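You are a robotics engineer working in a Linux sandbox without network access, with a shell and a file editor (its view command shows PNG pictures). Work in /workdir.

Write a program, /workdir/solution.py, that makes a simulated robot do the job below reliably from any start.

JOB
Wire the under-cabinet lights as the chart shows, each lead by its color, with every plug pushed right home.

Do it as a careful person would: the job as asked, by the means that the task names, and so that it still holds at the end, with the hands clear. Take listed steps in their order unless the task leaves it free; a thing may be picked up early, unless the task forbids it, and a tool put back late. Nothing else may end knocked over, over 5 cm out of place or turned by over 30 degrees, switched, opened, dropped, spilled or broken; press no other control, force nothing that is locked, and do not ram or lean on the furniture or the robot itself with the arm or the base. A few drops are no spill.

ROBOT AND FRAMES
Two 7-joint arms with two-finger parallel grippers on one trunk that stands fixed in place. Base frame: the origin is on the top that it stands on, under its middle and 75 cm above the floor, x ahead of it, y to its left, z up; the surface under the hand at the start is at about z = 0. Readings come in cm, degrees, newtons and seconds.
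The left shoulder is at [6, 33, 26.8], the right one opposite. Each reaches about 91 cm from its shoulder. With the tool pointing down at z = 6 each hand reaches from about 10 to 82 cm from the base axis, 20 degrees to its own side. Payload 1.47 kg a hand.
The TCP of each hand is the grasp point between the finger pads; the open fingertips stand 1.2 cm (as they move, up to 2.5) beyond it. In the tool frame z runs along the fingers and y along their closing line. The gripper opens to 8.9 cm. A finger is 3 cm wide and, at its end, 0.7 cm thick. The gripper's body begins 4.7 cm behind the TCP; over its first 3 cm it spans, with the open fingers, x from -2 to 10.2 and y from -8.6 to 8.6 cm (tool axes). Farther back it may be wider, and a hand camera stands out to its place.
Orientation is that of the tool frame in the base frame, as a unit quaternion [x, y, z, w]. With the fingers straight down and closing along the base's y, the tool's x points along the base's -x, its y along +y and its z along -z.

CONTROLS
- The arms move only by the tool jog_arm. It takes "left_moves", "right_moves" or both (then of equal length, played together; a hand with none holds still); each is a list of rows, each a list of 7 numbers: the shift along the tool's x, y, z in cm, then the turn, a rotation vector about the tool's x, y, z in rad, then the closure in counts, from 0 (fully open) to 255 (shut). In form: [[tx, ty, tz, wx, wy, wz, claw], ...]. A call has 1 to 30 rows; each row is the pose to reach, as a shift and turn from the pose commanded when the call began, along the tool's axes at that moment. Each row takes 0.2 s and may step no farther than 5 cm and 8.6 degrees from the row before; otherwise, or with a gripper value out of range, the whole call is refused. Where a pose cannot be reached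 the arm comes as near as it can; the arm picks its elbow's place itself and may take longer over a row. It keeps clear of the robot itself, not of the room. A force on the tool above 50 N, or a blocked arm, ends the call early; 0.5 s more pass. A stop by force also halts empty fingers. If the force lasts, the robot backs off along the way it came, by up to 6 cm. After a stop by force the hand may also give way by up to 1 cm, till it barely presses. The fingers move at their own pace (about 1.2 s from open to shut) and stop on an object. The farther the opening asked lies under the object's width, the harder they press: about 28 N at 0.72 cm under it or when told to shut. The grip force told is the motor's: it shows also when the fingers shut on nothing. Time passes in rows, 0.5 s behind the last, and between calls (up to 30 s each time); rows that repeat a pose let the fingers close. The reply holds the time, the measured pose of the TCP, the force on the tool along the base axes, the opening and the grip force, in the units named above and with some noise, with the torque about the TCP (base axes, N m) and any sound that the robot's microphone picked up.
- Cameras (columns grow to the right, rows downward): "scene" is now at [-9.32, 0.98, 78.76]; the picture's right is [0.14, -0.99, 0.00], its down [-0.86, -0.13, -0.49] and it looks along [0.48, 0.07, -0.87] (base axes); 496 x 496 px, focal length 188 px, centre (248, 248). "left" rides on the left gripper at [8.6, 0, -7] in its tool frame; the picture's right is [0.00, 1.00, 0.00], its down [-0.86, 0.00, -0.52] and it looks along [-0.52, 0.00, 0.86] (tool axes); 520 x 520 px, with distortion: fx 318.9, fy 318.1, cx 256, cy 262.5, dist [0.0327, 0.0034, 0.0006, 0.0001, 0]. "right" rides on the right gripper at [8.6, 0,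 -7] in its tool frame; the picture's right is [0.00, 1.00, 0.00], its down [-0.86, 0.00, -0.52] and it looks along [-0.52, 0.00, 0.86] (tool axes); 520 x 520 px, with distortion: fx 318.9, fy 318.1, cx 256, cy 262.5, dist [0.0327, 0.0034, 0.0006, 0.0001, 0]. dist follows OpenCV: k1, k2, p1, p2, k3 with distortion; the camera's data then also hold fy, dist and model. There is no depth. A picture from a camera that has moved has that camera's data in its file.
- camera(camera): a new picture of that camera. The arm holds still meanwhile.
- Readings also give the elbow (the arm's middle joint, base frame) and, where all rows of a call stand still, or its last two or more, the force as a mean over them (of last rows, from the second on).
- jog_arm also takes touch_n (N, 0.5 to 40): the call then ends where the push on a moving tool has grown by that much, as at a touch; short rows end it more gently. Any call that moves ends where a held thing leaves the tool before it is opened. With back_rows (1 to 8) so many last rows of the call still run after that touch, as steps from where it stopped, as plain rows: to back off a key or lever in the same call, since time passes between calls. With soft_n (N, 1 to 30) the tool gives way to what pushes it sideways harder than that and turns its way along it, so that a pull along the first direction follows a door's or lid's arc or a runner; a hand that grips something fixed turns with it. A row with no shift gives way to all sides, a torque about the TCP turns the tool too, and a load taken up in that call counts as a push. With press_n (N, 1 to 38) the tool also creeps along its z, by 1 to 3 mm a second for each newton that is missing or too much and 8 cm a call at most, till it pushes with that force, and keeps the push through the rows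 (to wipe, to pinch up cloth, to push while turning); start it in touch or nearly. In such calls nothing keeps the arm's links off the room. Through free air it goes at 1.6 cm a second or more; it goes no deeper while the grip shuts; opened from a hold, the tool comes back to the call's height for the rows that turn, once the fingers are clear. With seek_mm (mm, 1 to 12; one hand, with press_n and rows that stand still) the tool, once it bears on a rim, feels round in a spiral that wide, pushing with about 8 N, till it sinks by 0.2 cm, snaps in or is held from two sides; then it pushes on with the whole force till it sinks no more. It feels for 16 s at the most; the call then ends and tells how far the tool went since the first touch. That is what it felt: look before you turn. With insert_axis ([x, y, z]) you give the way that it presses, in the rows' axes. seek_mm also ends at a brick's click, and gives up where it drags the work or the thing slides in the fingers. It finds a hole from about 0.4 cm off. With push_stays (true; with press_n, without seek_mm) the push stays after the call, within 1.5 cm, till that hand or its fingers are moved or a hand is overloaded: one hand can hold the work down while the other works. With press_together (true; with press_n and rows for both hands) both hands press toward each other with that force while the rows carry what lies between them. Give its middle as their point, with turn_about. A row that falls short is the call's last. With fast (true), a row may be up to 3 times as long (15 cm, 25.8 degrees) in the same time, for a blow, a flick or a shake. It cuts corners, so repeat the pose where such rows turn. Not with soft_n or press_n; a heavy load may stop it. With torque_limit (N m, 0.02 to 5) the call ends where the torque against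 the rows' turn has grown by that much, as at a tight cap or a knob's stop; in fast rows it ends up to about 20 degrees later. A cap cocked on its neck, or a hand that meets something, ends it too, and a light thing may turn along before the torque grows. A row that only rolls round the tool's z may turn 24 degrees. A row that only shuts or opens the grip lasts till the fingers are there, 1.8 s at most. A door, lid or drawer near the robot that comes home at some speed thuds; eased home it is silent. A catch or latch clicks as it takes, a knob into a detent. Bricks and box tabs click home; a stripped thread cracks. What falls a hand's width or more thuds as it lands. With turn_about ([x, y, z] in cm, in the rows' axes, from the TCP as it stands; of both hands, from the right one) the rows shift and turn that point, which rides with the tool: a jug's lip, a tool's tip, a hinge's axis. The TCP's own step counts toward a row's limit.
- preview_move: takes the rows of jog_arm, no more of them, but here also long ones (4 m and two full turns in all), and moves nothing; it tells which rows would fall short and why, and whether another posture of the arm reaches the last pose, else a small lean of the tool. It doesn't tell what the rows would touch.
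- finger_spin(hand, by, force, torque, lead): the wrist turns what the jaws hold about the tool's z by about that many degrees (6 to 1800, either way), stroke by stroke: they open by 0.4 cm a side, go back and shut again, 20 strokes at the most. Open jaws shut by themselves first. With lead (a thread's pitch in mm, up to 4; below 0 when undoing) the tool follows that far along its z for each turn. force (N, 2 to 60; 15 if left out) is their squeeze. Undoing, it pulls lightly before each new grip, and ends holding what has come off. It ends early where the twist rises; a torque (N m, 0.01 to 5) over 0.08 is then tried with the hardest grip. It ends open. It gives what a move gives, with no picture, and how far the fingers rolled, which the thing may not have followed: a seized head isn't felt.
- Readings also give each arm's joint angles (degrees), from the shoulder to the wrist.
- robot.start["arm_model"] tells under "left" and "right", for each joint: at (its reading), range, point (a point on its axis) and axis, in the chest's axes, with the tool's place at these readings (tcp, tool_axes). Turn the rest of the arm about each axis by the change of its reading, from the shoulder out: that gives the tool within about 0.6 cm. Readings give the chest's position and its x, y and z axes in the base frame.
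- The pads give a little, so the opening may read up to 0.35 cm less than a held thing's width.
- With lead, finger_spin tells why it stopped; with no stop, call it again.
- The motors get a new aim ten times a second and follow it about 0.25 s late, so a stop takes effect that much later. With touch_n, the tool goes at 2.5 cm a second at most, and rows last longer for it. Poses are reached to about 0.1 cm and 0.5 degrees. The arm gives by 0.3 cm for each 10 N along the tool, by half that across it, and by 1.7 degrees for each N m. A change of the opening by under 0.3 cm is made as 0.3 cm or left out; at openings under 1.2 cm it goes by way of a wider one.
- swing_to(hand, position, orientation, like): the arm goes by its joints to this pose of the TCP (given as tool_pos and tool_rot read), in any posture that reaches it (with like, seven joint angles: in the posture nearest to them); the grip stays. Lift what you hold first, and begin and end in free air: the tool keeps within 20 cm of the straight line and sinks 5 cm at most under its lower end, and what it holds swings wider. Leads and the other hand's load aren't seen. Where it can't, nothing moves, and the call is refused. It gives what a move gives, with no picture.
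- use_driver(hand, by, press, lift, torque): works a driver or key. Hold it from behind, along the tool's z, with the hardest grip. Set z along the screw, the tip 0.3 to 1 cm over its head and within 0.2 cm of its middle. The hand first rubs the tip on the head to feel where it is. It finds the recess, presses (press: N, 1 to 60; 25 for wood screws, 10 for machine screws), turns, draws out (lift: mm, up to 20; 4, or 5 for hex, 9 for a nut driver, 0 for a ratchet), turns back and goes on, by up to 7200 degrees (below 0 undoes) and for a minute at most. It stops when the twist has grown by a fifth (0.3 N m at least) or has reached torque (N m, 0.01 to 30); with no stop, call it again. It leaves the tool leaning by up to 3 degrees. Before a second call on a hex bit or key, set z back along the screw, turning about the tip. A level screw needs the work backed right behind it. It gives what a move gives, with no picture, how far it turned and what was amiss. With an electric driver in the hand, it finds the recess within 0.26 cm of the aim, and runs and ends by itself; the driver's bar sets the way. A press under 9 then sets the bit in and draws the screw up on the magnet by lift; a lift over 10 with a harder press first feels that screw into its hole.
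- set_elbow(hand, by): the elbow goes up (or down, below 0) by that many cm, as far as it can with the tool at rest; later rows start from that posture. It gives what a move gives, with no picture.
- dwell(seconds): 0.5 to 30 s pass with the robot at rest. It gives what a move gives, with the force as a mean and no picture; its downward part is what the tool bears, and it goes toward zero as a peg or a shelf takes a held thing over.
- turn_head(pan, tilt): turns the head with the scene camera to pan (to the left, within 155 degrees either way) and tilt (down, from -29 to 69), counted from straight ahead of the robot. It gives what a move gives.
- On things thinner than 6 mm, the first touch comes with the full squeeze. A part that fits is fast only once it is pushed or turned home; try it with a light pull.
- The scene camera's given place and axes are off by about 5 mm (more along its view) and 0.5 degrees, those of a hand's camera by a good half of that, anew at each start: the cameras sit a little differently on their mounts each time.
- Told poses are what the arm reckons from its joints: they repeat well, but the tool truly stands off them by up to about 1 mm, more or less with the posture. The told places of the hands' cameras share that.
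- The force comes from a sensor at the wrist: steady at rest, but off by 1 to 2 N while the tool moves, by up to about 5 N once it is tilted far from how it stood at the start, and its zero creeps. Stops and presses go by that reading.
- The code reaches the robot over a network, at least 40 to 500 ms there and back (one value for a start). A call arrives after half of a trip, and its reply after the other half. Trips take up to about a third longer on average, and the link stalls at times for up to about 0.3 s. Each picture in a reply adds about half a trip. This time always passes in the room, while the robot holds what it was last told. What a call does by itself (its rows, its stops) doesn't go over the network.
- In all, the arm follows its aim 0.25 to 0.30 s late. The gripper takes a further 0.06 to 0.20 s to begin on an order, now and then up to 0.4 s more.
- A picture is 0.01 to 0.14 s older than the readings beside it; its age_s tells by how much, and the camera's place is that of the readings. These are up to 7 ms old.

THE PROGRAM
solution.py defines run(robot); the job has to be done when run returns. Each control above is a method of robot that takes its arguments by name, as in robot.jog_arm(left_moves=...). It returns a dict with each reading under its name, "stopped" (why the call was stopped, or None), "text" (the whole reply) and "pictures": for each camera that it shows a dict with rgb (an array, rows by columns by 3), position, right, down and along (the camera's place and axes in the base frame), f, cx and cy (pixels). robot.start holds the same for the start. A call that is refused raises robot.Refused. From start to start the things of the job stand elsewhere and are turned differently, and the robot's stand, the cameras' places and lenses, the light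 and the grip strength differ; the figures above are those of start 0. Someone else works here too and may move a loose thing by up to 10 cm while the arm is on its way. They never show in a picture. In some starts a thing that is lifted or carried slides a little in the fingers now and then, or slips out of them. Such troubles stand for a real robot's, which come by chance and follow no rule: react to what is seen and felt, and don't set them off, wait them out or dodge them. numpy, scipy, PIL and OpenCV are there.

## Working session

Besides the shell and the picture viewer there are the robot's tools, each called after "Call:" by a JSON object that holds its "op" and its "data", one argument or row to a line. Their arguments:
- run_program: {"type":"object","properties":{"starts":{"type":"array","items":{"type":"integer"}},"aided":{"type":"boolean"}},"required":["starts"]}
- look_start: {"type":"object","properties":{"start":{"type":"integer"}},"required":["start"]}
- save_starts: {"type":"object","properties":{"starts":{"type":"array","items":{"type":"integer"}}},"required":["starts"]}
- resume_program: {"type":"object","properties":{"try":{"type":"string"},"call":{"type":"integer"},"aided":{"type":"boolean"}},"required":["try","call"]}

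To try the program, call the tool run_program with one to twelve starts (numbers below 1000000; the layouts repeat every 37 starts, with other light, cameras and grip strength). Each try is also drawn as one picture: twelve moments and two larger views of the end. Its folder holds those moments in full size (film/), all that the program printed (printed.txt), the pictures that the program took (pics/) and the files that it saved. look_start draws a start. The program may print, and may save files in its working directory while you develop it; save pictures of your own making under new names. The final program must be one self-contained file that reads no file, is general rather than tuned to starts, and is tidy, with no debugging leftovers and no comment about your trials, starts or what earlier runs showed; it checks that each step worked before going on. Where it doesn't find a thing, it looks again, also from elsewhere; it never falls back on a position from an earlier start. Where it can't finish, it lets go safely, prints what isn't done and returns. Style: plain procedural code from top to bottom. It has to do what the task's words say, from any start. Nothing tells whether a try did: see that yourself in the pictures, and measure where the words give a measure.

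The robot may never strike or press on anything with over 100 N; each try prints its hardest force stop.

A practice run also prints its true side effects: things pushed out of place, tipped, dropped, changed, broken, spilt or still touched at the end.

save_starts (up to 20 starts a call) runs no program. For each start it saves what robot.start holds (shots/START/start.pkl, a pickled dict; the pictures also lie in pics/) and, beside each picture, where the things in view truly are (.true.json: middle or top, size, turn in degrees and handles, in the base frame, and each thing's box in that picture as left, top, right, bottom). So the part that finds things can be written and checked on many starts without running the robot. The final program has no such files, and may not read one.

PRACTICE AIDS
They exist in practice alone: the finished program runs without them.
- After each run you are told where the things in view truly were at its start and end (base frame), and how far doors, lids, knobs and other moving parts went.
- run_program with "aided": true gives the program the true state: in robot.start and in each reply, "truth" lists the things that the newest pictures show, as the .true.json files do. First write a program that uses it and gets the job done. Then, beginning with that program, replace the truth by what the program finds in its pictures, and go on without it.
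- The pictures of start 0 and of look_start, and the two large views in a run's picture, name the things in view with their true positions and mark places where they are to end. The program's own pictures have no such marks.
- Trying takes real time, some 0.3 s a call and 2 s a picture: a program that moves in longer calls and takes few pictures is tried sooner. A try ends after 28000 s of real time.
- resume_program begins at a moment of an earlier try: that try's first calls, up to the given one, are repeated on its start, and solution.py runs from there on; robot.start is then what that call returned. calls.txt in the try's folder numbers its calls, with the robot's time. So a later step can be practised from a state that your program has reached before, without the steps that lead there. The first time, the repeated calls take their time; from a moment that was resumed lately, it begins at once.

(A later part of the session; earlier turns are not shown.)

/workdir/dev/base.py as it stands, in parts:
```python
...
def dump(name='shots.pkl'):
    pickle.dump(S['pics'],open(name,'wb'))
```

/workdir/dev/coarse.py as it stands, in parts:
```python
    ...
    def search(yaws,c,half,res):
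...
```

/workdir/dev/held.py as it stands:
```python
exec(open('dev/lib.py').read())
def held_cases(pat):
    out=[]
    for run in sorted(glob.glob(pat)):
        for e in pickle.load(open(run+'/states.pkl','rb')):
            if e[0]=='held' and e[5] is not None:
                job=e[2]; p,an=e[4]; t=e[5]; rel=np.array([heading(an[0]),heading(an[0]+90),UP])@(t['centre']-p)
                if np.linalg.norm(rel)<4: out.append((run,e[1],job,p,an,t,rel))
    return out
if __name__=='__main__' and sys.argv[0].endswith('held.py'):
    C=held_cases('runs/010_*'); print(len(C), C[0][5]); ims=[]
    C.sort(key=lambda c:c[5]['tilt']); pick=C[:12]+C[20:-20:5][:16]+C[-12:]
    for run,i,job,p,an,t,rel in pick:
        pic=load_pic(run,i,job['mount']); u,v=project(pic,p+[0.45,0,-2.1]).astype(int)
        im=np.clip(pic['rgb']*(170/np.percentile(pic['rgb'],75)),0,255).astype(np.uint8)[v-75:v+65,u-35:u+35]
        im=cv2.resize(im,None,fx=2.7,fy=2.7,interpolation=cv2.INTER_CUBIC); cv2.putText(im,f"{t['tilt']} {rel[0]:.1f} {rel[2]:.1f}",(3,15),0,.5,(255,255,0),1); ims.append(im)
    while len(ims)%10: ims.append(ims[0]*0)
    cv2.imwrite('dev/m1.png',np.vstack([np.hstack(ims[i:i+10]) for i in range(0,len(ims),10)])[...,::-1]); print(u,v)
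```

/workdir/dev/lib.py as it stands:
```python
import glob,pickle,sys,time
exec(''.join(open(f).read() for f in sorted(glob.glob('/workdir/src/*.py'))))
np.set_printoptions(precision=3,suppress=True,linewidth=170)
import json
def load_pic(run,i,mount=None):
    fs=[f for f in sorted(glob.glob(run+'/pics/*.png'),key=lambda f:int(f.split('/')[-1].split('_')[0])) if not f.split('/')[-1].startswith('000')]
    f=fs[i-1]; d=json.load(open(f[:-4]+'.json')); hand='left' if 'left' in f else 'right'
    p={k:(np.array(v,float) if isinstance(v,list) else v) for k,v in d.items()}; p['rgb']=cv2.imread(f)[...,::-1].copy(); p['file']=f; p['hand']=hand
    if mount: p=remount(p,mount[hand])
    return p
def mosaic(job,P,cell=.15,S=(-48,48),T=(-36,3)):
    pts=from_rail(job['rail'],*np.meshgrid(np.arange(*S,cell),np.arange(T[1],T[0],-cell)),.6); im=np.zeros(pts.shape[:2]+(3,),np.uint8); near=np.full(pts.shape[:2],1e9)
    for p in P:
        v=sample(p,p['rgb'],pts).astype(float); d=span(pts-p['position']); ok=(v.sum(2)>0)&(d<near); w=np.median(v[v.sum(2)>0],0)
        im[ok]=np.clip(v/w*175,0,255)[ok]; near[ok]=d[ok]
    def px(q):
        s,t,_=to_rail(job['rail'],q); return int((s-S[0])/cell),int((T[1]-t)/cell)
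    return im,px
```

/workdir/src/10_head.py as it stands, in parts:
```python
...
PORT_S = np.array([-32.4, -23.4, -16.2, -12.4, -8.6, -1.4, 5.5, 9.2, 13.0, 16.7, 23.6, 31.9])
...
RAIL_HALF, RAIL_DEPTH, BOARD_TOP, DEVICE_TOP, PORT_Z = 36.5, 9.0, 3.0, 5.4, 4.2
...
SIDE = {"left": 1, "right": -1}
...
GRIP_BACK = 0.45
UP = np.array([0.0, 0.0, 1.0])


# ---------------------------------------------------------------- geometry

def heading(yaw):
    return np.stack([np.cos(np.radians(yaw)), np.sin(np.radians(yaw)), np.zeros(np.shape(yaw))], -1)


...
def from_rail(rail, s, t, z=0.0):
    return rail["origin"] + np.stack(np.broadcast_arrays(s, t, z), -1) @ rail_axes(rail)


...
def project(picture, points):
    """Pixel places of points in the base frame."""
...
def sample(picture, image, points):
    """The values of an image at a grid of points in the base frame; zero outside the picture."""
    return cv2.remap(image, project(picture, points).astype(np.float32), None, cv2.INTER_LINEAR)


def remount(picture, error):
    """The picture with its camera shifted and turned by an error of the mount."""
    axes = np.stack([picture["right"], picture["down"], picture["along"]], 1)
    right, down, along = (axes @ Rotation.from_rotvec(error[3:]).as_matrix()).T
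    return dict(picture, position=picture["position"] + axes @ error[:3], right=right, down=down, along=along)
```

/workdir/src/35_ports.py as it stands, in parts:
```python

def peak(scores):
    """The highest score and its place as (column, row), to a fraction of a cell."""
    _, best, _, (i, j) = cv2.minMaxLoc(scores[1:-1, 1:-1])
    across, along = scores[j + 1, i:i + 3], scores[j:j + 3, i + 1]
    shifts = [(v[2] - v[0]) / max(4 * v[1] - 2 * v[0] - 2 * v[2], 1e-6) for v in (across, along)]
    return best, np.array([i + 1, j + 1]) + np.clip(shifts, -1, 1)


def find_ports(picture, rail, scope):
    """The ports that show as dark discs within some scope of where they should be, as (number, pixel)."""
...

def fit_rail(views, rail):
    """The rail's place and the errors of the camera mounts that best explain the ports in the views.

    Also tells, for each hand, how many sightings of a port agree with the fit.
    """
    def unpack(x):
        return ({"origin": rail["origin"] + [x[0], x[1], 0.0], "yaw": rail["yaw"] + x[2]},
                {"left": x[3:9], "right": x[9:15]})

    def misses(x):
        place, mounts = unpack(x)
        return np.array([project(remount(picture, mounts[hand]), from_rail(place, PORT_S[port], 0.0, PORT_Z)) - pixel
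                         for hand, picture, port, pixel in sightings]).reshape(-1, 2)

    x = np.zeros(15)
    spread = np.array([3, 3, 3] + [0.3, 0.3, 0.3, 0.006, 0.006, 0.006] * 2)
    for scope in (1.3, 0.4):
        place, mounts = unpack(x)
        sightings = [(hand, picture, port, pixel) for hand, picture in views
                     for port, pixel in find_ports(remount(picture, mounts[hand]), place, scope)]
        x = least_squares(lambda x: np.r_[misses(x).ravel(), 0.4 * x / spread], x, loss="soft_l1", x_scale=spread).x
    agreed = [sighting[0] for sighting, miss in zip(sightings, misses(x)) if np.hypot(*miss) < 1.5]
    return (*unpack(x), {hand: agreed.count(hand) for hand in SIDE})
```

View /workdir/dev/m1.png

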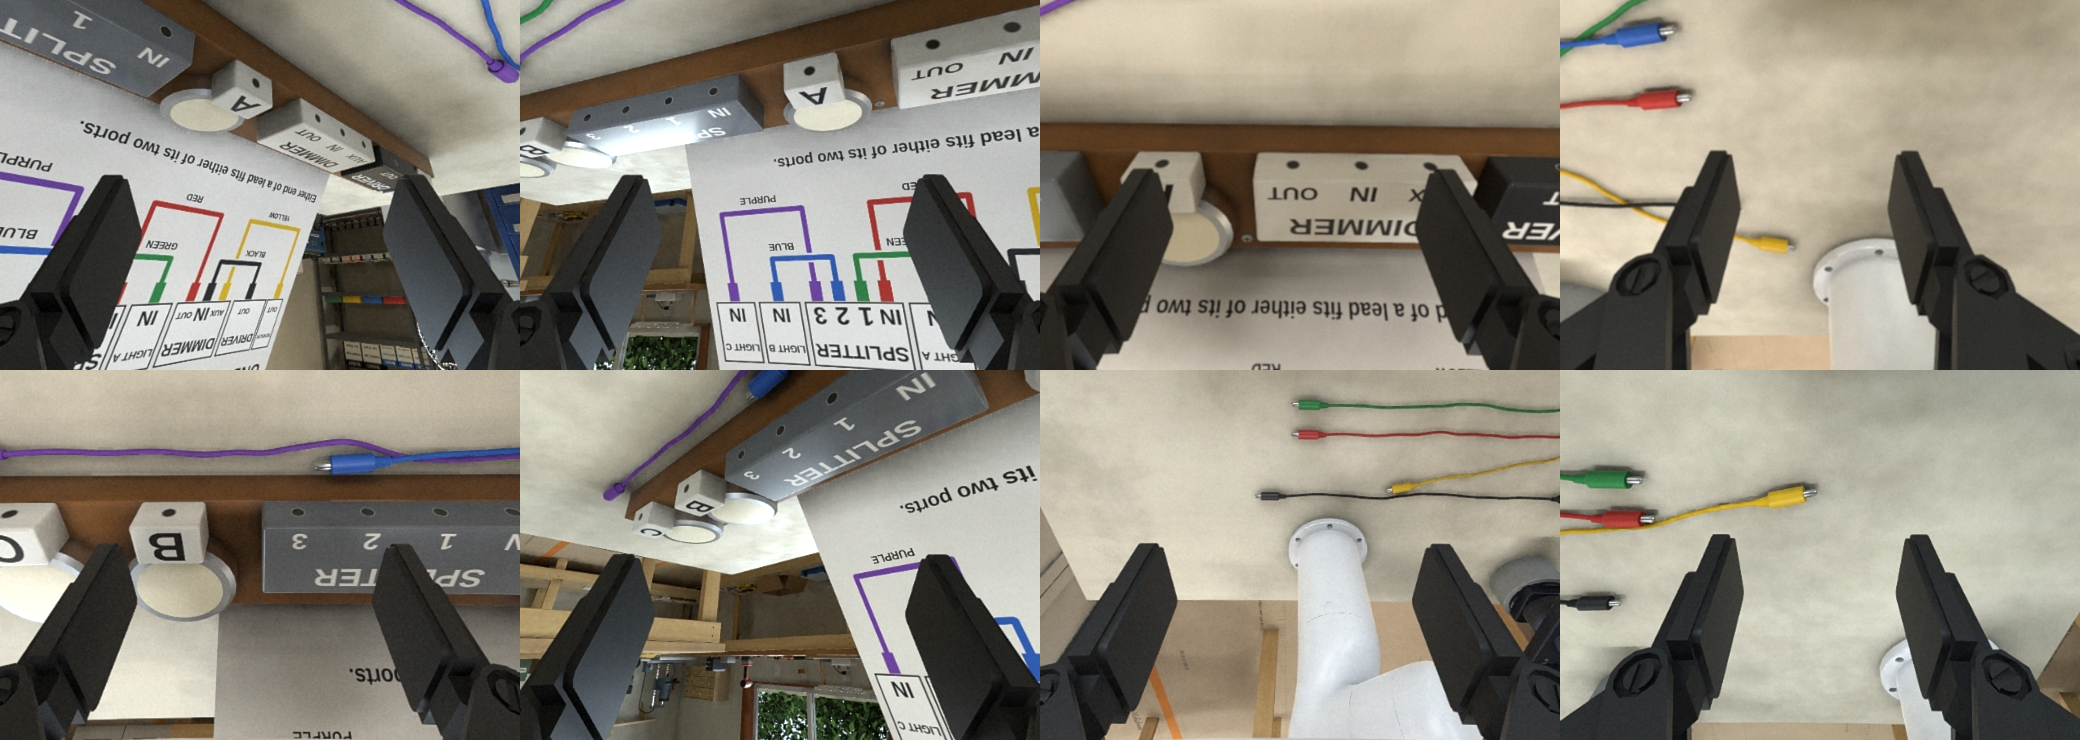

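```bash
cd /workdir && cat > dev/t_fing.py <<'E'
exec(open('dev/lib.py').read())
def tool_of(pic):
    # tool frame from the told camera
    r,d,a=pic['right'],pic['down'],pic['along']; s,c=np.sin(np.radians(31.15)),np.cos(np.radians(31.15))
    x=-c*d-s*a; z=-s*d+c*a; ax=np.array([x,r,z]); return pic['position']-np.array([8.6,0,-7])@ax,ax
ims=[]
for run in sorted(glob.glob('runs/010_*')):
    job=pickle.load(open(run+'/states.pkl','rb'))[0][2]
    P=[load_pic(run,i) for i in range(1,13)]
    for hand in SIDE:
        V=[p for p in P if p['hand']==hand]; g=np.max([p['rgb'].mean(2)/np.percentile(p['rgb'],80) for p in V],0).astype(np.float32)
        o,ax=tool_of(V[0]); pic=remount(V[0],job['mount'][hand])
        for side in (1,-1):
            y,z=np.meshgrid(np.arange(3.3,6.3,.02),np.arange(3.0,-1.0,-.02))
            v=sample(pic,g,o+np.stack([0*y+1.5,side*y,z],-1)@ax); v=cv2.cvtColor(np.clip(v*220,0,255).astype(np.uint8),cv2.COLOR_GRAY2BGR)
            for yy in (4.44,5.14): cv2.circle(v,(int((yy-3.3)/.02),int(1.8/.02)),2,(0,0,255),-1)
            ims.append(v)
cv2.imwrite('dev/m1.png',np.vstack([np.hstack(ims[i:i+12]) for i in range(0,24,12)]))
print(open(V[0]['file'][:-4]+'.json').read())
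E
python dev/t_fing.py
```

```text
{"position": [27.04, -2.84, 14.75], "right": [0.2615, 0.9652, -0.0009], "down": [0.3906, -0.1049, 0.9146], "along": [0.8826, -0.2395, -0.4044], "f": 318.9, "cx": 256.0, "cy": 262.5, "fy": 318.1, "dist": [0.0327, 0.0034, 0.0006, 0.0001, 0], "model": "radial", "age_s": 0.053}
```

View /workdir/dev/m1.png

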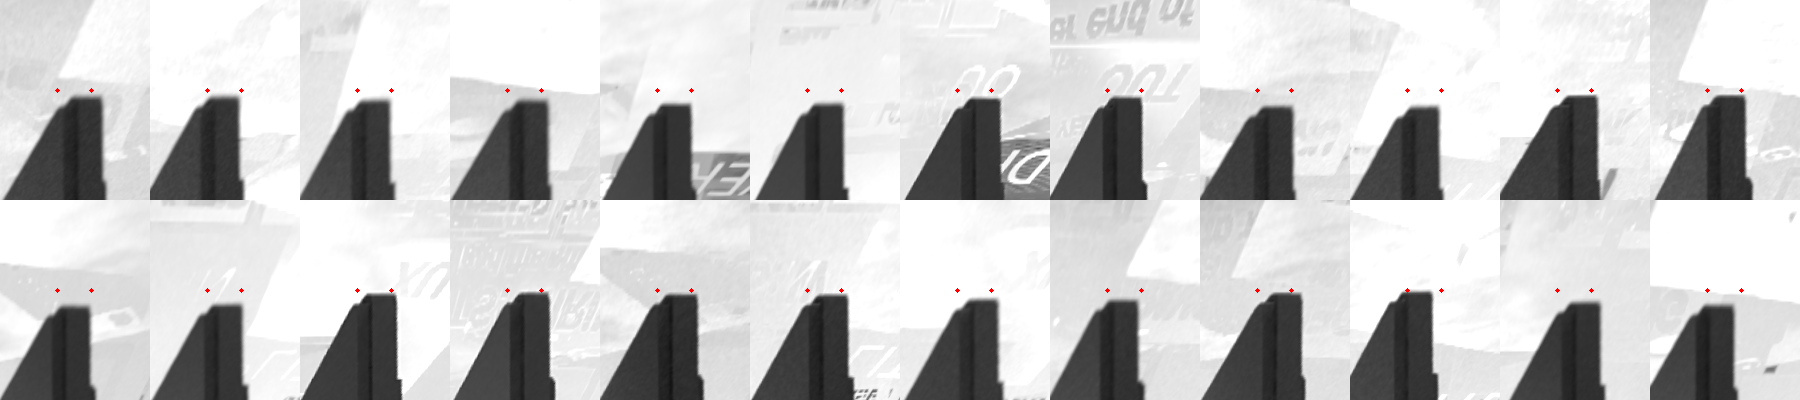

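```bash
cd /workdir && cat > dev/t_fing2.py <<'E'
exec(open('dev/lib.py').read())
R=[];M=[]
def find_tips(picture, shade, scope=0.7):
    cell=0.03
    y, z = np.meshgrid(*[np.arange(-15, 16) * cell] * 2)
    template = cv2.GaussianBlur(((y > 0) | (z > 0)).astype(np.float32), (0, 0), 1.5)
    y, z = np.meshgrid(*[np.arange(-40, 41) * cell] * 2); out=[]
    for side in (1,-1):
        view=sample(picture,shade,np.stack([0*y+1.5,side*(5.2+y),1.0+z],-1))
        score,place=peak(cv2.matchTemplate(view,template,cv2.TM_CCOEFF_NORMED)); out.append([score,*((place-25)*cell)])
    return out
for s in range(37):
    st=pickle.load(open(f'shots/{s}/start.pkl','rb'))
    for hand in SIDE:
        p=st['pictures'][hand]; ax=Rotation.from_quat(st[hand+'_tool_rot']).as_matrix(); o=np.array(st[hand+'_tool_pos'])
        q=dict(p,position=(np.array(p['position'])-o)@ax,**{k:np.array(p[k])@ax for k in ('right','down','along')})
        R.append(np.r_[q['position'],q['right'],q['along']]); g=np.log(p['rgb'].mean(2).astype(np.float32)+8)
        a,b=find_tips(q,g)
        if min(a[0],b[0])>.9: M.append([(a[1]+b[1])/2,(a[1]-b[1])/2,(a[2]+b[2])/2,(a[2]-b[2])/2,st[hand+'_grip_width']])
R=np.array(R);M=np.array(M); print(R.mean(0),R.std(0)); print(len(M),M.mean(0),M.std(0))
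E
python dev/t_fing2.py
```

```text
[ 8.618 -0.008 -6.985  0.     1.    -0.    -0.517  0.     0.856] [0.078 0.08  0.018 0.001 0.    0.001 0.001 0.001 0.   ]
65 [-0.01   0.002  0.053  0.001  8.876] [0.153 0.2   0.26  0.024 0.005]
```

```bash
cd /workdir && cat > dev/t_tool.py <<'E'
exec(open('dev/lib.py').read())
import re
def tool_of(pic):
    r,d,a=pic['right'],pic['down'],pic['along']; s,c=np.sin(np.radians(31.15)),np.cos(np.radians(31.15))
    x=-c*d-s*a; z=-s*d+c*a; ax=np.array([x,r,z]); return pic['position']-np.array([8.6,0,-7])@ax,ax
for run in sorted(glob.glob('runs/010_*')):
    last={}; E={'left':[],'right':[]}
    for l in open(run+'/log.txt'):
        m=re.search(r'jog_a ([lr]) (\[[^\]]*\])',l)
        if m: last[m[1]]=eval(m[2])
        m=re.search(r'picture (\d+) (\w+)',l)
        if m and int(m[1])<40:
            o,ax=tool_of(load_pic(run,int(m[1]))); E[m[2]].append(ax@(o-last[m[2][0]]))
    print(run,[(np.mean(v,0).round(3),np.std(v,0).round(3)) for v in E.values()])
E
python dev/t_tool.py; sed -n 1,12p runs/010_start0/calls.txt | cut -c1-200
```

```text
runs/010_start0 [(array([0.008, 0.038, 0.011]), array([0.064, 0.09 , 0.014])), (array([ 0.013, -0.026,  0.015]), array([0.067, 0.079, 0.023]))]
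runs/010_start13 [(array([ 0.019, -0.028,  0.013]), array([0.04 , 0.095, 0.021])), (array([0.059, 0.006, 0.024]), array([0.062, 0.026, 0.029]))]
runs/010_start16 [(array([ 0.004, -0.011,  0.004]), array([0.1  , 0.081, 0.024])), (array([ 0.061, -0.016,  0.017]), array([0.076, 0.079, 0.025]))]
runs/010_start25 [(array([-0.009, -0.007,  0.004]), array([0.101, 0.055, 0.03 ])), (array([ 0.047, -0.03 ,  0.02 ]), array([0.061, 0.094, 0.021]))]
runs/010_start3 [(array([0.061, 0.006, 0.027]), array([0.115, 0.037, 0.022])), (array([0.02 , 0.025, 0.015]), array([0.048, 0.088, 0.025]))]
runs/010_start31 [(array([ 0.038, -0.036,  0.022]), array([0.04 , 0.105, 0.021])), (array([0.048, 0.024, 0.02 ]), array([0.058, 0.044, 0.026]))]
runs/010_start8 [(array([ 0.047, -0.019,  0.034]), array([0.077, 0.09 , 0.021])), (array([0.042, 0.044, 0.021]), array([0.058, 0.072, 0.017]))]
runs/010_start9 [(array([0.065, 0.047, 0.017]), array([0.053, 0.126, 0.019])), (array([-0.001, -0.019,  0.004]), array([0.118, 0.038, 0.03 ]))]
1 3.9 s jog_arm
2 7.1 s jog_arm
3 9.9 s jog_arm
4 10.1 s camera
5 12.3 s jog_arm
6 12.4 s camera
7 15.5 s jog_arm
8 15.7 s camera
9 18.2 s jog_arm
10 18.3 s camera
11 20.2 s jog_arm
12 20.3 s camera
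```

```bash
cd /workdir && cat >> dev/t_tool.py <<'E'
print()
run='runs/010_start25'; sv=[e[1] for e in pickle.load(open(run+'/states.pkl','rb')) if e[0]=='survey']
for l in open(run+'/log.txt'):
    m=re.search(r'jog_a ([lr]) (\[[^\]]*\]).* J (\[[^\]]*\])',l)
    if m: last[m[1]]=eval(m[2]); last[m[1]+'j']=m[3]
    m=re.search(r'picture (\d+) (\w+)',l)
    if m and int(m[1]) in sv[:12]:
        p=load_pic(run,int(m[1])); o,ax=tool_of(p); print(m[1],last[m[2][0]],o.round(2),p['right'],p['along'],last['rj'])
E
python dev/t_tool.py | tail -13
```

```text
14 [33.35, -25.81, 32.0] [ 33.45 -25.72  31.99] [-0.001 -1.     0.003] [-0.514 -0.002 -0.858] [-7, -41, 15, 135, 10, 84, 4]
17 [33.36, -25.82, 31.96] [ 33.45 -25.73  31.95] [-0.001 -1.    -0.001] [-0.514  0.001 -0.858] [-12, -42, 18, 135, 12, 85, 1]
20 [33.36, -25.82, 32.04] [ 33.42 -25.74  32.  ] [-0.006 -1.     0.001] [-0.515  0.002 -0.857] [-12, -42, 18, 135, 12, 85, 2]
24 [33.5, -25.87, 32.01] [ 33.57 -25.75  31.99] [-0.004 -1.    -0.001] [-0.52   0.003 -0.854] [-18, -42, 22, 134, 15, 86, -2]
28 [33.32, -25.83, 31.92] [ 33.43 -25.72  31.93] [-0.003 -1.     0.001] [-0.516  0.    -0.857] [15, -39, 0, 136, 0, 83, 15]
32 [33.22, -25.88, 31.89] [ 33.34 -25.78  31.91] [-0.006 -1.     0.003] [-0.515  0.001 -0.857] [14, -39, 1, 136, 0, 83, 15]
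35 [33.25, -25.88, 31.97] [ 33.34 -25.77  31.95] [-0.004 -1.     0.004] [-0.515 -0.001 -0.857] [18, -39, -2, 136, -2, 83, 17]
39 [33.32, -25.84, 31.93] [ 33.41 -25.73  31.89] [-0.001 -1.    -0.001] [-0.517  0.002 -0.856] [5, -39, 7, 136, 4, 84, 10]
43 [33.29, -25.82, 32.05] [ 33.38 -25.69  31.98] [-0.003 -1.     0.   ] [-0.517  0.001 -0.856] [17, -39, -1, 135, -1, 84, 16]
47 [33.3, -25.8, 32.1] [ 33.38 -25.69  32.07] [-0.008 -1.     0.002] [-0.516  0.003 -0.857] [15, -39, 0, 135, 0, 84, 15]
51 [33.35, -25.79, 31.95] [ 33.45 -25.68  31.92] [-0.004 -1.    -0.   ] [-0.519  0.002 -0.855] [28, -39, -9, 135, -6, 84, 22]
54 [33.32, -25.82, 31.96] [ 33.41 -25.73  31.96] [-0.003 -1.     0.   ] [-0.515  0.001 -0.857] [26, -39, -8, 136, -5, 84, 21]
```

```bash
cd /workdir && cat > dev/t_tool2.py <<'E'
import sys; sys.argv[0]='x'
exec(open('dev/held.py').read())
def tool_of(pic):
    r,d,a=pic['right'],pic['down'],pic['along']; s,c=np.sin(np.radians(31.15)),np.cos(np.radians(31.15))
    x=-c*d-s*a; z=-s*d+c*a; ax=np.array([x,r,z]); return pic['position']-np.array([8.6,0,-7])@ax,ax
E=[]
for run,i,job,p,an,t,rel in held_cases('runs/010_*'):
    pic=load_pic(run,i); o,ax=tool_of(pic); E.append([rel[1],(t['centre']-o)@heading(an[0]+90),(o-p)@heading(an[0]+90)])
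E=np.array(E); print(E.mean(0),E.std(0),np.corrcoef(E.T))
E
python dev/t_tool2.py
```

```text
[-0.003 -0.004  0.   ] [0.057 0.099 0.084] [[ 1.     0.535  0.051]
 [ 0.535  1.    -0.816]
 [ 0.051 -0.816  1.   ]]
```

```bash
cd /workdir && python - <<'E'
import re
s=open('src/10_head.py').read()
s=s.replace('''UP = np.array([0.0, 0.0, 1.0])
''','''UP = np.array([0.0, 0.0, 1.0])

# In the tool frame: the hand camera, and the outer corner at the end of an open finger.
CAMERA = {"position": np.array([8.6, 0.0, -7.0]), "right": np.array([0.0, 1.0, 0.0]),
          "down": np.array([-0.856, 0.0, -0.517]), "along": np.array([-0.517, 0.0, 0.856])}
FINGER_CORNER = np.array([1.5, 5.19, 1.03])
''')
open('src/10_head.py','w').write(s)
s=open('src/35_ports.py').read()
a=s.index('def fit_rail')
s=s[:a]+'''def find_fingertips(pictures):
    """The outer corners of the open fingers, which are dark in all of a hand's pictures, as (place, pixel)."""
    cell, camera = 0.03, dict(pictures[0], **CAMERA)
    shade = np.log(np.max([p["rgb"].mean(2) / np.percentile(p["rgb"], 80) for p in pictures], 0) + 0.15).astype(np.float32)
    x, y, z = np.meshgrid(0.0, *[np.arange(-44, 45) * cell] * 2, indexing="xy")
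    offsets = np.stack([x, y, z], -1)[:, 0]
    template = cv2.GaussianBlur((offsets[29:-29, 29:-29].max(2) > 0).astype(np.float32), (0, 0), 1.5)
    found = []
    for mirror in np.array([[1, 1, 1], [1, -1, 1]]):
        view = sample(camera, shade, (FINGER_CORNER + offsets) * mirror)
        score, place = peak(cv2.matchTemplate(view, template, cv2.TM_CCOEFF_NORMED))
        if score > 0.85:
            seen = FINGER_CORNER + np.r_[0.0, (place[::-1] - 29) * cell]
            found.append((FINGER_CORNER * mirror, project(camera, seen * mirror)))
    return found


def fit_rail(views, rail):
    """The rail's place and the errors of the camera mounts that best explain the ports and fingers in the views.

    Also tells, for each hand, how many sightings of a port agree with the fit.
    """
    def unpack(x):
        return ({"origin": rail["origin"] + [x[0], x[1], 0.0], "yaw": rail["yaw"] + x[2]},
                {"left": x[3:9], "right": x[9:15]})

    def misses(x):
        place, mounts = unpack(x)
        return np.array([project(remount(picture, mounts[hand]), from_rail(place, PORT_S[port], 0.0, PORT_Z)) - pixel
                         for hand, picture, port, pixel in sightings]
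                        + [WT * (project(remount(dict(views[hand][0], **CAMERA), mounts[hand]), corner) - pixel)
                           for hand, corner, pixel in fingertips]).reshape(-1, 2)

    x = np.zeros(15)
    spread = np.array([3, 3, 3] + [0.3, 0.3, 0.3, 0.006, 0.006, 0.006] * 2)
    fingertips = [(hand, *found) for hand in views for found in find_fingertips(views[hand])]
    for scope in (1.3, 0.4):
        place, mounts = unpack(x)
        sightings = [(hand, picture, port, pixel) for hand in views for picture in views[hand]
                     for port, pixel in find_ports(remount(picture, mounts[hand]), place, scope)]
        x = least_squares(lambda x: np.r_[misses(x).ravel(), 0.4 * x / spread], x, loss="soft_l1", x_scale=spread).x
    agreed = [sighting[0] for sighting, miss in zip(sightings, misses(x)) if np.hypot(*miss) < 1.5]
    global LAST; LAST = misses(x), len(sightings)
    return (*unpack(x), {hand: agreed.count(hand) for hand in SIDE})
'''
s=s.replace('def peak','WT = 2\ndef peak')
open('src/35_ports.py','w').write(s)
s=open('dev/lib.py').read()
s=s.replace("    if mount: p=remount","""    tp=tool_log(run).get(i)
    if tp is not None and USE_TOOL:
        sn,c=.517,.856; ax=np.array([-c*p['down']-sn*p['along'],p['right'],-sn*p['down']+c*p['along']]); p['position']=tp+CAMERA['position']@ax
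    if mount: p=remount""")
s=s.replace("def load_pic","""import re,functools
USE_TOOL=True
@functools.cache
def tool_log(run):
    last={}; out={}
    for l in open(run+'/log.txt'):
        m=re.search(r'(?:jog_a|swing) ([lr]) (\\[[^\\]]*\\])',l)
        if m: last[m[1]]=np.array(eval(m[2]))
        m=re.search(r'picture (\\d+) (\\w+)',l)
        if m and m[2][0] in last: out[int(m[1])]=last[m[2][0]]
    return out
def load_pic""")
open('dev/lib.py','w').write(s)
E
cat > dev/t_cal2.py <<'E'
exec(open('dev/lib.py').read())
out={}
for USE_TOOL,WT in ((False,0),(True,0),(False,2),(True,2)):
  print(USE_TOOL,WT); ALL=[]
  for run in sorted(glob.glob('runs/010_*')):
    S=pickle.load(open(run+'/states.pkl','rb')); job=S[0][2]; P=[load_pic(run,i) for i in range(1,13)]
    views={h:[p for p in P if p['hand']==h] for h in SIDE}
    r0=dict(origin=job['rail']['origin']+[.3,.3,0],yaw=job['rail']['yaw'])
    rail,mount,ag=fit_rail(views,r0); m,n=LAST; out[run]=(rail,mount)
    print(run[9:],rail['origin'][:2].round(2),round(rail['yaw'],2),ag,n,'med',np.median(np.hypot(*m[:n].T)).round(2),'tips',(m[n:]/max(WT,1e-9)).ravel().round(1) if WT else '')
pickle.dump(out,open('dev/cal010.pkl','wb'))
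E
python dev/t_cal2.py; python - <<'E'
import json,glob
for s in (0,13,16,25,3,31,8,9):
    f=glob.glob(f'/workdir/shots/{s}/pics/*scene*.true.json')[0]; T=json.load(open(f)); T=T if isinstance(T,list) else T.get('things',T)
    print(s,[(t['name'],t.get('centre'),t.get('yaw')) for t in T if 'rail' in t['name'] or 'board' in t['name']])
E
```

```text
False 0
start0 [42.39  6.08] -0.06 {'left': 31, 'right': 30} 61 med 0.44 tips 
start13 [ 42.49 -13.82] -0.03 {'left': 24, 'right': 24} 48 med 0.46 tips 
start16 [42.45 -3.73] 0.26 {'left': 29, 'right': 28} 58 med 0.42 tips 
start25 [42.42 -3.85] -0.21 {'left': 30, 'right': 29} 59 med 0.45 tips 
start3 [42.53 -3.9 ] 0.13 {'left': 30, 'right': 27} 57 med 0.37 tips 
start31 [42.53 -3.85] 0.01 {'left': 24, 'right': 26} 53 med 0.35 tips 
start8 [ 42.53 -13.88] 0.0 {'left': 24, 'right': 22} 46 med 0.33 tips 
start9 [42.33 16.04] 0.1 {'left': 27, 'right': 28} 56 med 0.37 tips 
True 0
start0 [42.46  6.1 ] 0.01 {'left': 31, 'right': 30} 61 med 0.27 tips 
start13 [ 42.45 -13.88] -0.01 {'left': 24, 'right': 24} 48 med 0.18 tips 
start16 [42.49 -3.81] 0.39 {'left': 29, 'right': 28} 58 med 0.43 tips 
start25 [42.47 -3.93] -0.0 {'left': 30, 'right': 29} 59 med 0.25 tips 
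start3 [42.49 -3.86] 0.03 {'left': 30, 'right': 27} 57 med 0.23 tips 
start31 [42.48 -3.9 ] 0.11 {'left': 24, 'right': 26} 53 med 0.4 tips 
start8 [ 42.48 -13.9 ] 0.01 {'left': 24, 'right': 22} 46 med 0.2 tips 
start9 [42.44 16.02] -0.03 {'left': 28, 'right': 28} 56 med 0.27 tips 
False 2
start0 [42.4   6.07] -0.07 {'left': 31, 'right': 28} 61 med 0.73 tips [-0.6 -0.3 -2.   0.4  1.2  0.1  0.4 -0.4]
start13 [ 42.47 -13.85] 0.01 {'left': 24, 'right': 22} 46 med 0.68 tips [ 0.3 -0.   0.2 -0.5 -0.5 -0.2 -0.2  0.3]
start16 [42.42 -3.76] 0.25 {'left': 27, 'right': 28} 58 med 0.56 tips [ 0.  -0.3 -0.1 -0.5  0.   0.2  0.   0. ]
start25 [42.4  -3.85] -0.15 {'left': 28, 'right': 28} 59 med 0.58 tips [ 0.5 -0.6 -0.4 -0.4 -0.1  0.6  0.3  0.1]
start3 [42.53 -3.92] 0.1 {'left': 30, 'right': 27} 57 med 0.57 tips [-0.   0.3  0.3  0.1 -0.1 -0.3 -1.4  0. ]
start31 [42.54 -3.9 ] -0.01 {'left': 22, 'right': 26} 53 med 0.39 tips [ 0.2 -0.1 -4.6  1.1  0.1  0.1 -0.2 -0.1]
start8 [ 42.52 -13.9 ] -0.01 {'left': 24, 'right': 19} 45 med 0.68 tips [ 0.2  0.2  0.7 -0.3 -0.4 -0.3 -0.6  0.3]
start9 [42.36 16.01] 0.01 {'left': 27, 'right': 27} 56 med 0.65 tips [-0.9 -0.1 -0.3  0.8  0.6 -0.2  0.2 -0.3]
True 2
start0 [42.46  6.08] 0.0 {'left': 31, 'right': 30} 61 med 0.39 tips [ 0.1  0.1 -0.7  0.3  0.2  0.1 -0.1 -0.2]
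start13 [ 42.45 -13.89] 0.0 {'left': 24, 'right': 24} 48 med 0.22 tips [ 0.  -0.  -0.2  0.1  0.1  0.  -0.1  0.1]
start16 [42.48 -3.82] 0.37 {'left': 28, 'right': 28} 58 med 0.49 tips [-0.2  0.1 -0.1 -0.1  0.4 -0.1 -0.3  0. ]
start25 [42.46 -3.91] -0.02 {'left': 30, 'right': 29} 59 med 0.33 tips [ 0.2  0.  -0.  -0.1  0.2  0.3 -0.1  0.1]
start3 [42.48 -3.88] 0.03 {'left': 30, 'right': 27} 57 med 0.26 tips [ 0.  -0.2 -0.2  0.   0.4  0.2 -0.4  0. ]
start31 [42.51 -3.9 ] 0.08 {'left': 21, 'right': 25} 52 med 0.58 tips [ 0.  -0.1 -5.2  1.4  0.7  0.4 -0.1 -0.2]
start8 [ 42.48 -13.91] 0.03 {'left': 24, 'right': 22} 46 med 0.22 tips [ 0.1 -0.  -0.1  0.   0.1  0.2 -0.1  0.1]
start9 [42.43 16.07] 0.02 {'left': 28, 'right': 28} 56 med 0.3 tips [ 0.1  0.   0.2  0.1  0.1 -0.  -0.   0.2]
0 []
13 []
16 []
25 []
3 []
31 []
8 []
9 []
```

```bash
cd /workdir && cat > dev/t_cal3.py <<'E'
exec(open('dev/lib.py').read())
out=pickle.load(open('dev/cal010.pkl','rb'))
for run in ('runs/010_start16','runs/010_start31'):
    rail,mount=out[run]; print(run,rail,mount)
    for i in range(1,13):
        p=load_pic(run,i,mount); f=find_ports(p,rail,.5)
        if i in (1,7): print(p['f'],p['fy'],p['cx'],p['cy'],p['dist'],p['model'])
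        print(i,p['hand'],p['age_s'],' '.join('%d(%.1f,%.1f)'%(k,*(project(p,from_rail(rail,PORT_S[k],0.,PORT_Z))-px)) for k,px in f))
E
python dev/t_cal3.py; grep -m 26 '#' runs/010_start16/log.txt | cut -c1-150; python - <<'E'
import pickle
print(set((p.get('model'),len(p.get('dist',[]))) for s in range(37) for p in pickle.load(open(f'/workdir/shots/{s}/start.pkl','rb'))['pictures'].values()))
E
```

```text
runs/010_start16 {'origin': array([42.479, -3.824,  0.   ]), 'yaw': np.float64(0.374623275005139)} {'left': array([-0.235,  0.072,  0.532, -0.004,  0.005, -0.006]), 'right': array([-0.45 ,  0.038,  0.116, -0.   , -0.002, -0.002])}
318.9 318.1 256.0 262.5 [0.033 0.003 0.001 0.    0.   ] radial
1 left 0.093 2(0.8,0.1) 3(0.8,0.2) 4(0.7,0.3) 5(0.4,0.4)
2 left 0.086 0(0.0,-0.5) 2(0.4,0.0) 3(0.4,-0.1) 4(0.6,0.1) 5(0.7,0.2) 6(0.7,0.3) 7(0.8,0.2)
3 left 0.101 3(1.7,-0.8) 4(-0.5,-1.2) 5(-0.5,-0.7) 6(-0.9,-0.5) 7(-1.5,-0.2)
4 left 0.097 3(0.3,0.5) 4(0.1,0.5) 5(0.1,0.5) 6(0.1,0.2) 7(0.1,0.3) 8(-0.0,0.3) 9(-0.1,0.2)
5 left 0.08 4(-0.5,-0.4) 5(-0.2,-0.2) 6(-0.2,-0.2) 7(-0.4,-0.2) 8(-0.5,-0.2) 9(-0.7,-0.0) 10(-0.9,-0.0)
6 left 0.096 
318.9 318.1 256.0 262.5 [0.033 0.003 0.001 0.    0.   ] radial
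7 right 0.095 4(-0.4,-0.2) 5(0.2,-0.3) 6(0.5,-0.4) 7(0.8,-0.4) 8(0.8,-0.1) 9(1.0,-0.2)
8 right 0.085 2(-0.1,0.2) 3(0.1,0.1) 4(0.2,-0.0) 5(0.3,0.0) 6(0.3,0.2) 7(0.2,-0.2) 9(0.2,0.0) 10(0.1,0.1) 11(0.1,-0.1)
9 right 0.08 2(-1.1,0.3) 3(-0.6,0.4) 4(-0.3,0.6) 5(-0.1,1.0)
10 right 0.086 2(-0.4,0.1) 3(-0.3,0.1) 4(-0.2,0.1) 5(0.0,0.2)
11 right 0.082 0(-0.7,-0.3) 2(-0.3,-0.3) 3(-0.2,-0.3) 4(-0.2,-0.2) 5(-0.2,-0.1)
12 right 0.078 
runs/010_start31 {'origin': array([42.505, -3.905,  0.   ]), 'yaw': np.float64(0.07650661688855902)} {'left': array([-0.242,  0.08 ,  0.239,  0.016,  0.009,  0.004]), 'right': array([ 0.093, -0.013,  0.174, -0.01 , -0.001, -0.004])}
318.9 318.1 256.0 262.5 [0.033 0.003 0.001 0.    0.   ] radial
1 left 0.027 2(0.8,1.1) 3(1.2,0.9) 4(1.7,0.6) 5(2.7,0.2)
2 left 0.024 2(-0.9,1.0) 3(-0.7,0.8) 4(-0.5,0.6) 5(0.0,-0.0) 6(1.1,-0.7) 7(2.2,-1.2)
3 left 0.041 3(-1.6,-2.3) 5(-0.2,-1.1) 6(-0.7,-0.4)
4 left 0.039 3(-0.3,-0.9) 4(0.4,-0.8) 5(1.2,-0.6) 6(1.2,-0.3) 7(1.0,-0.1) 8(0.7,0.2) 9(0.3,0.5)
5 left 0.023 4(-1.6,-0.2) 5(-0.7,-0.2) 6(-0.2,-0.3) 7(-0.0,-0.2) 8(0.1,-0.1) 9(0.1,-0.1) 10(-0.1,-0.1)
6 left 0.022 
318.9 318.1 256.0 262.5 [0.033 0.003 0.001 0.    0.   ] radial
7 right 0.029 4(-0.7,-0.2) 5(-0.3,-0.2) 6(0.0,-0.2) 7(0.1,-0.2) 8(0.3,-0.1) 9(0.4,-0.1)
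8 right 0.043 2(-0.7,0.5) 3(-0.3,0.3) 4(-0.0,0.2) 5(0.3,0.1) 6(0.5,0.0) 7(0.7,0.1) 8(0.5,0.0) 10(0.6,0.1) 11(0.6,-0.0)
9 right 0.012 3(-0.7,-0.2) 4(-0.3,-0.1)
10 right 0.037 2(-0.4,-0.5) 3(-0.3,-0.4) 4(-0.2,-0.3) 5(-0.2,-0.3)
11 right 0.021 0(-0.5,-0.1) 2(-0.2,0.1) 3(-0.1,0.1) 4(-0.1,0.2) 5(-0.0,0.2)
12 right 0.043 
      # 1 3.9 jog_a r [38.0, -38.52, 29.75] F [0.0, 0.2, 0.3] w 8.88 J [38, -40, -36, 132, -22, 82, -63]   
      # 2 7.3 jog_a r [32.86, -59.91, 30.04] F [0.2, 0.3, 0.0] w 8.88 J [9, -28, -44, 124, -20, 78, -7]   
      # 3 9.8 jog_a l [37.17, 5.29, 13.98] F [-0.6, 0.0, 0.2] w 8.88 J [51, -7, 2, 146, -54, 40, -70]   
      # 4 picture 1 left
      # 5 12.4 jog_a l [38.4, -6.78, 14.96] F [-0.4, 0.1, -0.1] w 8.88 J [56, 20, 7, 107, -34, 68, -55]   
      # 6 picture 2 left
      # 7 15.9 jog_a l [40.31, -3.5, 10.93] F [0.0, 0.1, -0.1] w 8.88 J [33, 15, 14, 120, -5, 46, -130]   
      # 8 picture 3 left
      # 9 18.8 jog_a l [37.36, -1.85, 14.98] F [-0.2, 0.0, 0.2] w 8.88 J [35, -5, 14, 145, -45, 18, -111]   
      # 10 picture 4 left
      # 11 21.2 jog_a l [35.0, -11.43, 20.11] F [-0.3, 0.4, 0.1] w 8.88 J [43, 7, 21, 117, -27, 50, -101]   
      # 12 picture 5 left
      # 13 23.9 jog_a l [48.17, -4.51, 38.6] F [-0.4, 0.0, 0.1] w 8.88 J [33, 9, 15, 84, -14, 77, -131]   
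      # 14 picture 6 left
      # 15 27.7 jog_a l [40.53, 27.66, 34.32] F [0.0, 0.0, 0.1] w 8.88 J [18, -22, -4, 120, -8, 86, -64]   
      # 16 31.1 jog_a l [32.9, 59.9, 29.99] F [0.0, 0.0, 0.0] w 8.88 J [-15, -22, -25, 124, -9, 76, -16]   
      # 17 34.7 jog_a r [37.9, -31.38, 21.66] F [0.3, 0.3, 0.2] w 8.88 J [41, -24, -24, 140, -26, 75, -47]   
      # 18 38.4 jog_a r [37.17, -5.26, 13.96] F [-0.2, -0.1, 0.4] w 8.88 J [61, -7, -7, 146, -55, 42, -68]   
      # 19 picture 7 right
      # 20 40.9 jog_a r [38.48, 6.83, 14.98] F [-0.1, -0.1, 0.5] w 8.88 J [66, 20, -4, 107, -30, 66, -57]   
      # 21 picture 8 right
      # 22 44.6 jog_a r [40.35, 3.56, 10.94] F [-0.1, -0.1, 0.1] w 8.88 J [44, 15, 3, 119, -1, 46, -132]   
      # 23 picture 9 right
      # 24 47.5 jog_a r [37.37, 1.91, 15.01] F [-0.2, -0.1, 0.5] w 8.88 J [46, -5, 2, 145, -48, 19, -108]   
      # 25 picture 10 right
      # 26 49.8 jog_a r [35.13, 11.54, 20.2] F [-0.2, -0.1, 0.3] w 8.88 J [54, 8, 10, 116, -25, 50, -102]   
{('radial', 5), (None, 0)}
```

```bash
cd /workdir && cat > dev/t_cal4.py <<'E'
exec(open('dev/lib.py').read())
out=pickle.load(open('dev/cal010.pkl','rb'))
for run in sorted(out):
    rail,mount=out[run]; P=[load_pic(run,i) for i in range(1,13)]; views={h:[p for p in P if p['hand']==h] for h in SIDE}
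    SG=[(p,k,px) for p in P for k,px in find_ports(remount(p,mount[p['hand']]),rail,.4)]; FT=[(h,*f) for h in SIDE for f in find_fingertips(views[h])]
    def cam(p,h,x):
        m=x[3:11] if h=='left' else x[11:19]; q=remount(p,m[:6]); return dict(q,f=q['f']*(1+m[6]),fy=q['fy']*(1+m[6]),dist=q['dist']+[m[7],0,0,0,0])
    def res(x):
        r=dict(origin=rail['origin']+[x[0],x[1],x[20]],yaw=rail['yaw']+x[2])
        return np.array([project(cam(p,p['hand'],x),from_rail(r,PORT_S[k]*(1+x[19]),0.,PORT_Z))-px for p,k,px in SG]+[2*(project(cam(dict(views[h][0],**CAMERA),h,x),c)-px) for h,c,px in FT])
    for name,f,k1,sc,z in (('base',0,0,0,0),('f',.02,0,0,0),('k1',0,.03,0,0),('scale',0,0,.02,0),('z',0,0,0,.5),('all',.02,.03,.02,.5)):
        sp=np.array([3,3,3]+[.3,.3,.3,.006,.006,.006,f,k1]*2+[sc,z])+1e-7
        x=least_squares(lambda x:np.r_[res(x).ravel(),.4*x/sp],np.zeros(21),loss='soft_l1',x_scale=sp).x
        print(run[9:],name,'rms %.2f'%np.sqrt((res(x)**2).mean()),(rail['origin'][:2]+x[:2]).round(2),round(rail['yaw']+x[2],2),x[[9,17,10,18,19,20]].round(3))
E
python dev/t_cal4.py
```

```text
start0 base rms 0.33 [42.46  6.08] 0.0 [0. 0. 0. 0. 0. 0.]
start0 f rms 0.29 [42.47  6.08] 0.01 [0.006 0.003 0.    0.    0.    0.   ]
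start0 k1 rms 0.30 [42.46  6.08] -0.01 [0.    0.    0.01  0.004 0.    0.   ]
start0 scale rms 0.30 [42.47  6.09] -0.0 [ 0.     0.     0.    -0.     0.001  0.   ]
start0 z rms 0.31 [42.46  6.08] 0.0 [0.    0.    0.    0.    0.    0.026]
start0 all rms 0.28 [42.47  6.08] 0.0 [0.005 0.002 0.004 0.001 0.    0.   ]
start13 base rms 0.20 [ 42.45 -13.89] 0.0 [ 0.  0. -0.  0.  0.  0.]
start13 f rms 0.18 [ 42.46 -13.9 ] -0.0 [ 0.001  0.003 -0.    -0.    -0.     0.   ]
start13 k1 rms 0.19 [ 42.46 -13.9 ] 0.0 [ 0.     0.    -0.     0.003 -0.     0.   ]
start13 scale rms 0.20 [ 42.46 -13.9 ] 0.0 [ 0.  0. -0.  0.  0.  0.]
start13 z rms 0.18 [ 42.45 -13.89] 0.0 [-0.     0.    -0.     0.    -0.     0.019]
start13 all rms 0.16 [ 42.45 -13.89] -0.01 [ 0.002  0.003 -0.002 -0.    -0.001  0.021]
start16 base rms 0.47 [42.48 -3.82] 0.37 [-0.  0. -0.  0.  0. -0.]
start16 f rms 0.44 [42.48 -3.83] 0.35 [-0.002  0.006 -0.     0.     0.    -0.   ]
start16 k1 rms 0.46 [42.48 -3.83] 0.36 [-0.     0.    -0.002  0.008  0.    -0.   ]
start16 scale rms 0.47 [42.48 -3.83] 0.38 [-0.     0.    -0.     0.     0.001 -0.   ]
start16 z rms 0.47 [42.48 -3.82] 0.37 [-0.     0.    -0.     0.     0.    -0.007]
start16 all rms 0.44 [42.49 -3.83] 0.35 [-0.001  0.006  0.     0.     0.    -0.022]
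start25 base rms 0.26 [42.46 -3.91] -0.02 [0. 0. 0. 0. 0. 0.]
start25 f rms 0.25 [42.47 -3.92] -0.01 [ 0.002  0.003 -0.    -0.    -0.     0.   ]
start25 k1 rms 0.26 [42.47 -3.91] -0.02 [0.    0.    0.001 0.002 0.    0.   ]
start25 scale rms 0.26 [42.47 -3.92] -0.02 [ 0.  0. -0.  0.  0.  0.]
start25 z rms 0.25 [42.46 -3.91] -0.01 [ 0.     0.    -0.     0.    -0.     0.019]
start25 all rms 0.24 [42.47 -3.91] -0.02 [ 0.003  0.003 -0.003 -0.001 -0.001  0.019]
start3 base rms 0.28 [42.48 -3.88] 0.03 [0. 0. 0. 0. 0. 0.]
start3 f rms 0.25 [42.49 -3.88] 0.02 [ 0.001  0.006  0.     0.     0.    -0.   ]
start3 k1 rms 0.25 [42.48 -3.88] 0.02 [-0.     0.     0.002  0.009  0.     0.   ]
start3 scale rms 0.26 [42.49 -3.89] 0.04 [-0.     0.    -0.     0.     0.001 -0.   ]
start3 z rms 0.27 [42.48 -3.88] 0.03 [-0.     0.     0.     0.     0.     0.013]
start3 all rms 0.23 [42.49 -3.88] 0.02 [-0.     0.003  0.001  0.005  0.001 -0.011]
start31 base rms 1.23 [42.5 -3.9] 0.08 [0. 0. 0. 0. 0. 0.]
start31 f rms 0.75 [42.56 -3.93] 0.17 [0.023 0.011 0.    0.    0.    0.   ]
start31 k1 rms 0.93 [42.52 -3.92] 0.1 [0.    0.    0.024 0.015 0.    0.   ]
start31 scale rms 0.98 [42.53 -3.93] 0.14 [0.    0.    0.    0.    0.004 0.   ]
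start31 z rms 1.03 [42.5  -3.91] 0.11 [0.    0.    0.    0.    0.    0.089]
start31 all rms 0.74 [42.55 -3.93] 0.18 [0.018 0.01  0.01  0.001 0.    0.019]
start8 base rms 0.21 [ 42.48 -13.91] 0.03 [0. 0. 0. 0. 0. 0.]
start8 f rms 0.19 [ 42.49 -13.91] 0.03 [ 0.003  0.002 -0.    -0.     0.     0.   ]
start8 k1 rms 0.21 [ 42.49 -13.91] 0.03 [0.    0.    0.003 0.003 0.    0.   ]
start8 scale rms 0.20 [ 42.49 -13.92] 0.03 [ 0.     0.    -0.     0.     0.001  0.   ]
start8 z rms 0.17 [ 42.48 -13.91] 0.03 [ 0.    0.   -0.    0.   -0.    0.03]
start8 all rms 0.17 [ 42.48 -13.91] 0.03 [ 0.003  0.001 -0.006 -0.    -0.     0.026]
start9 base rms 0.31 [42.43 16.07] 0.02 [-0.  0. -0. -0.  0.  0.]
start9 f rms 0.31 [42.43 16.07] 0.01 [-0.001  0.001 -0.    -0.     0.     0.   ]
start9 k1 rms 0.31 [42.43 16.07] 0.01 [ 0.     0.    -0.006 -0.001  0.     0.   ]
start9 scale rms 0.30 [42.44 16.09] 0.02 [-0.    -0.    -0.    -0.     0.001  0.   ]
start9 z rms 0.31 [42.43 16.07] 0.02 [-0.    -0.    -0.    -0.     0.     0.017]
start9 all rms 0.28 [42.43 16.09] 0.01 [-0.003 -0.002 -0.006 -0.006  0.002  0.018]
```

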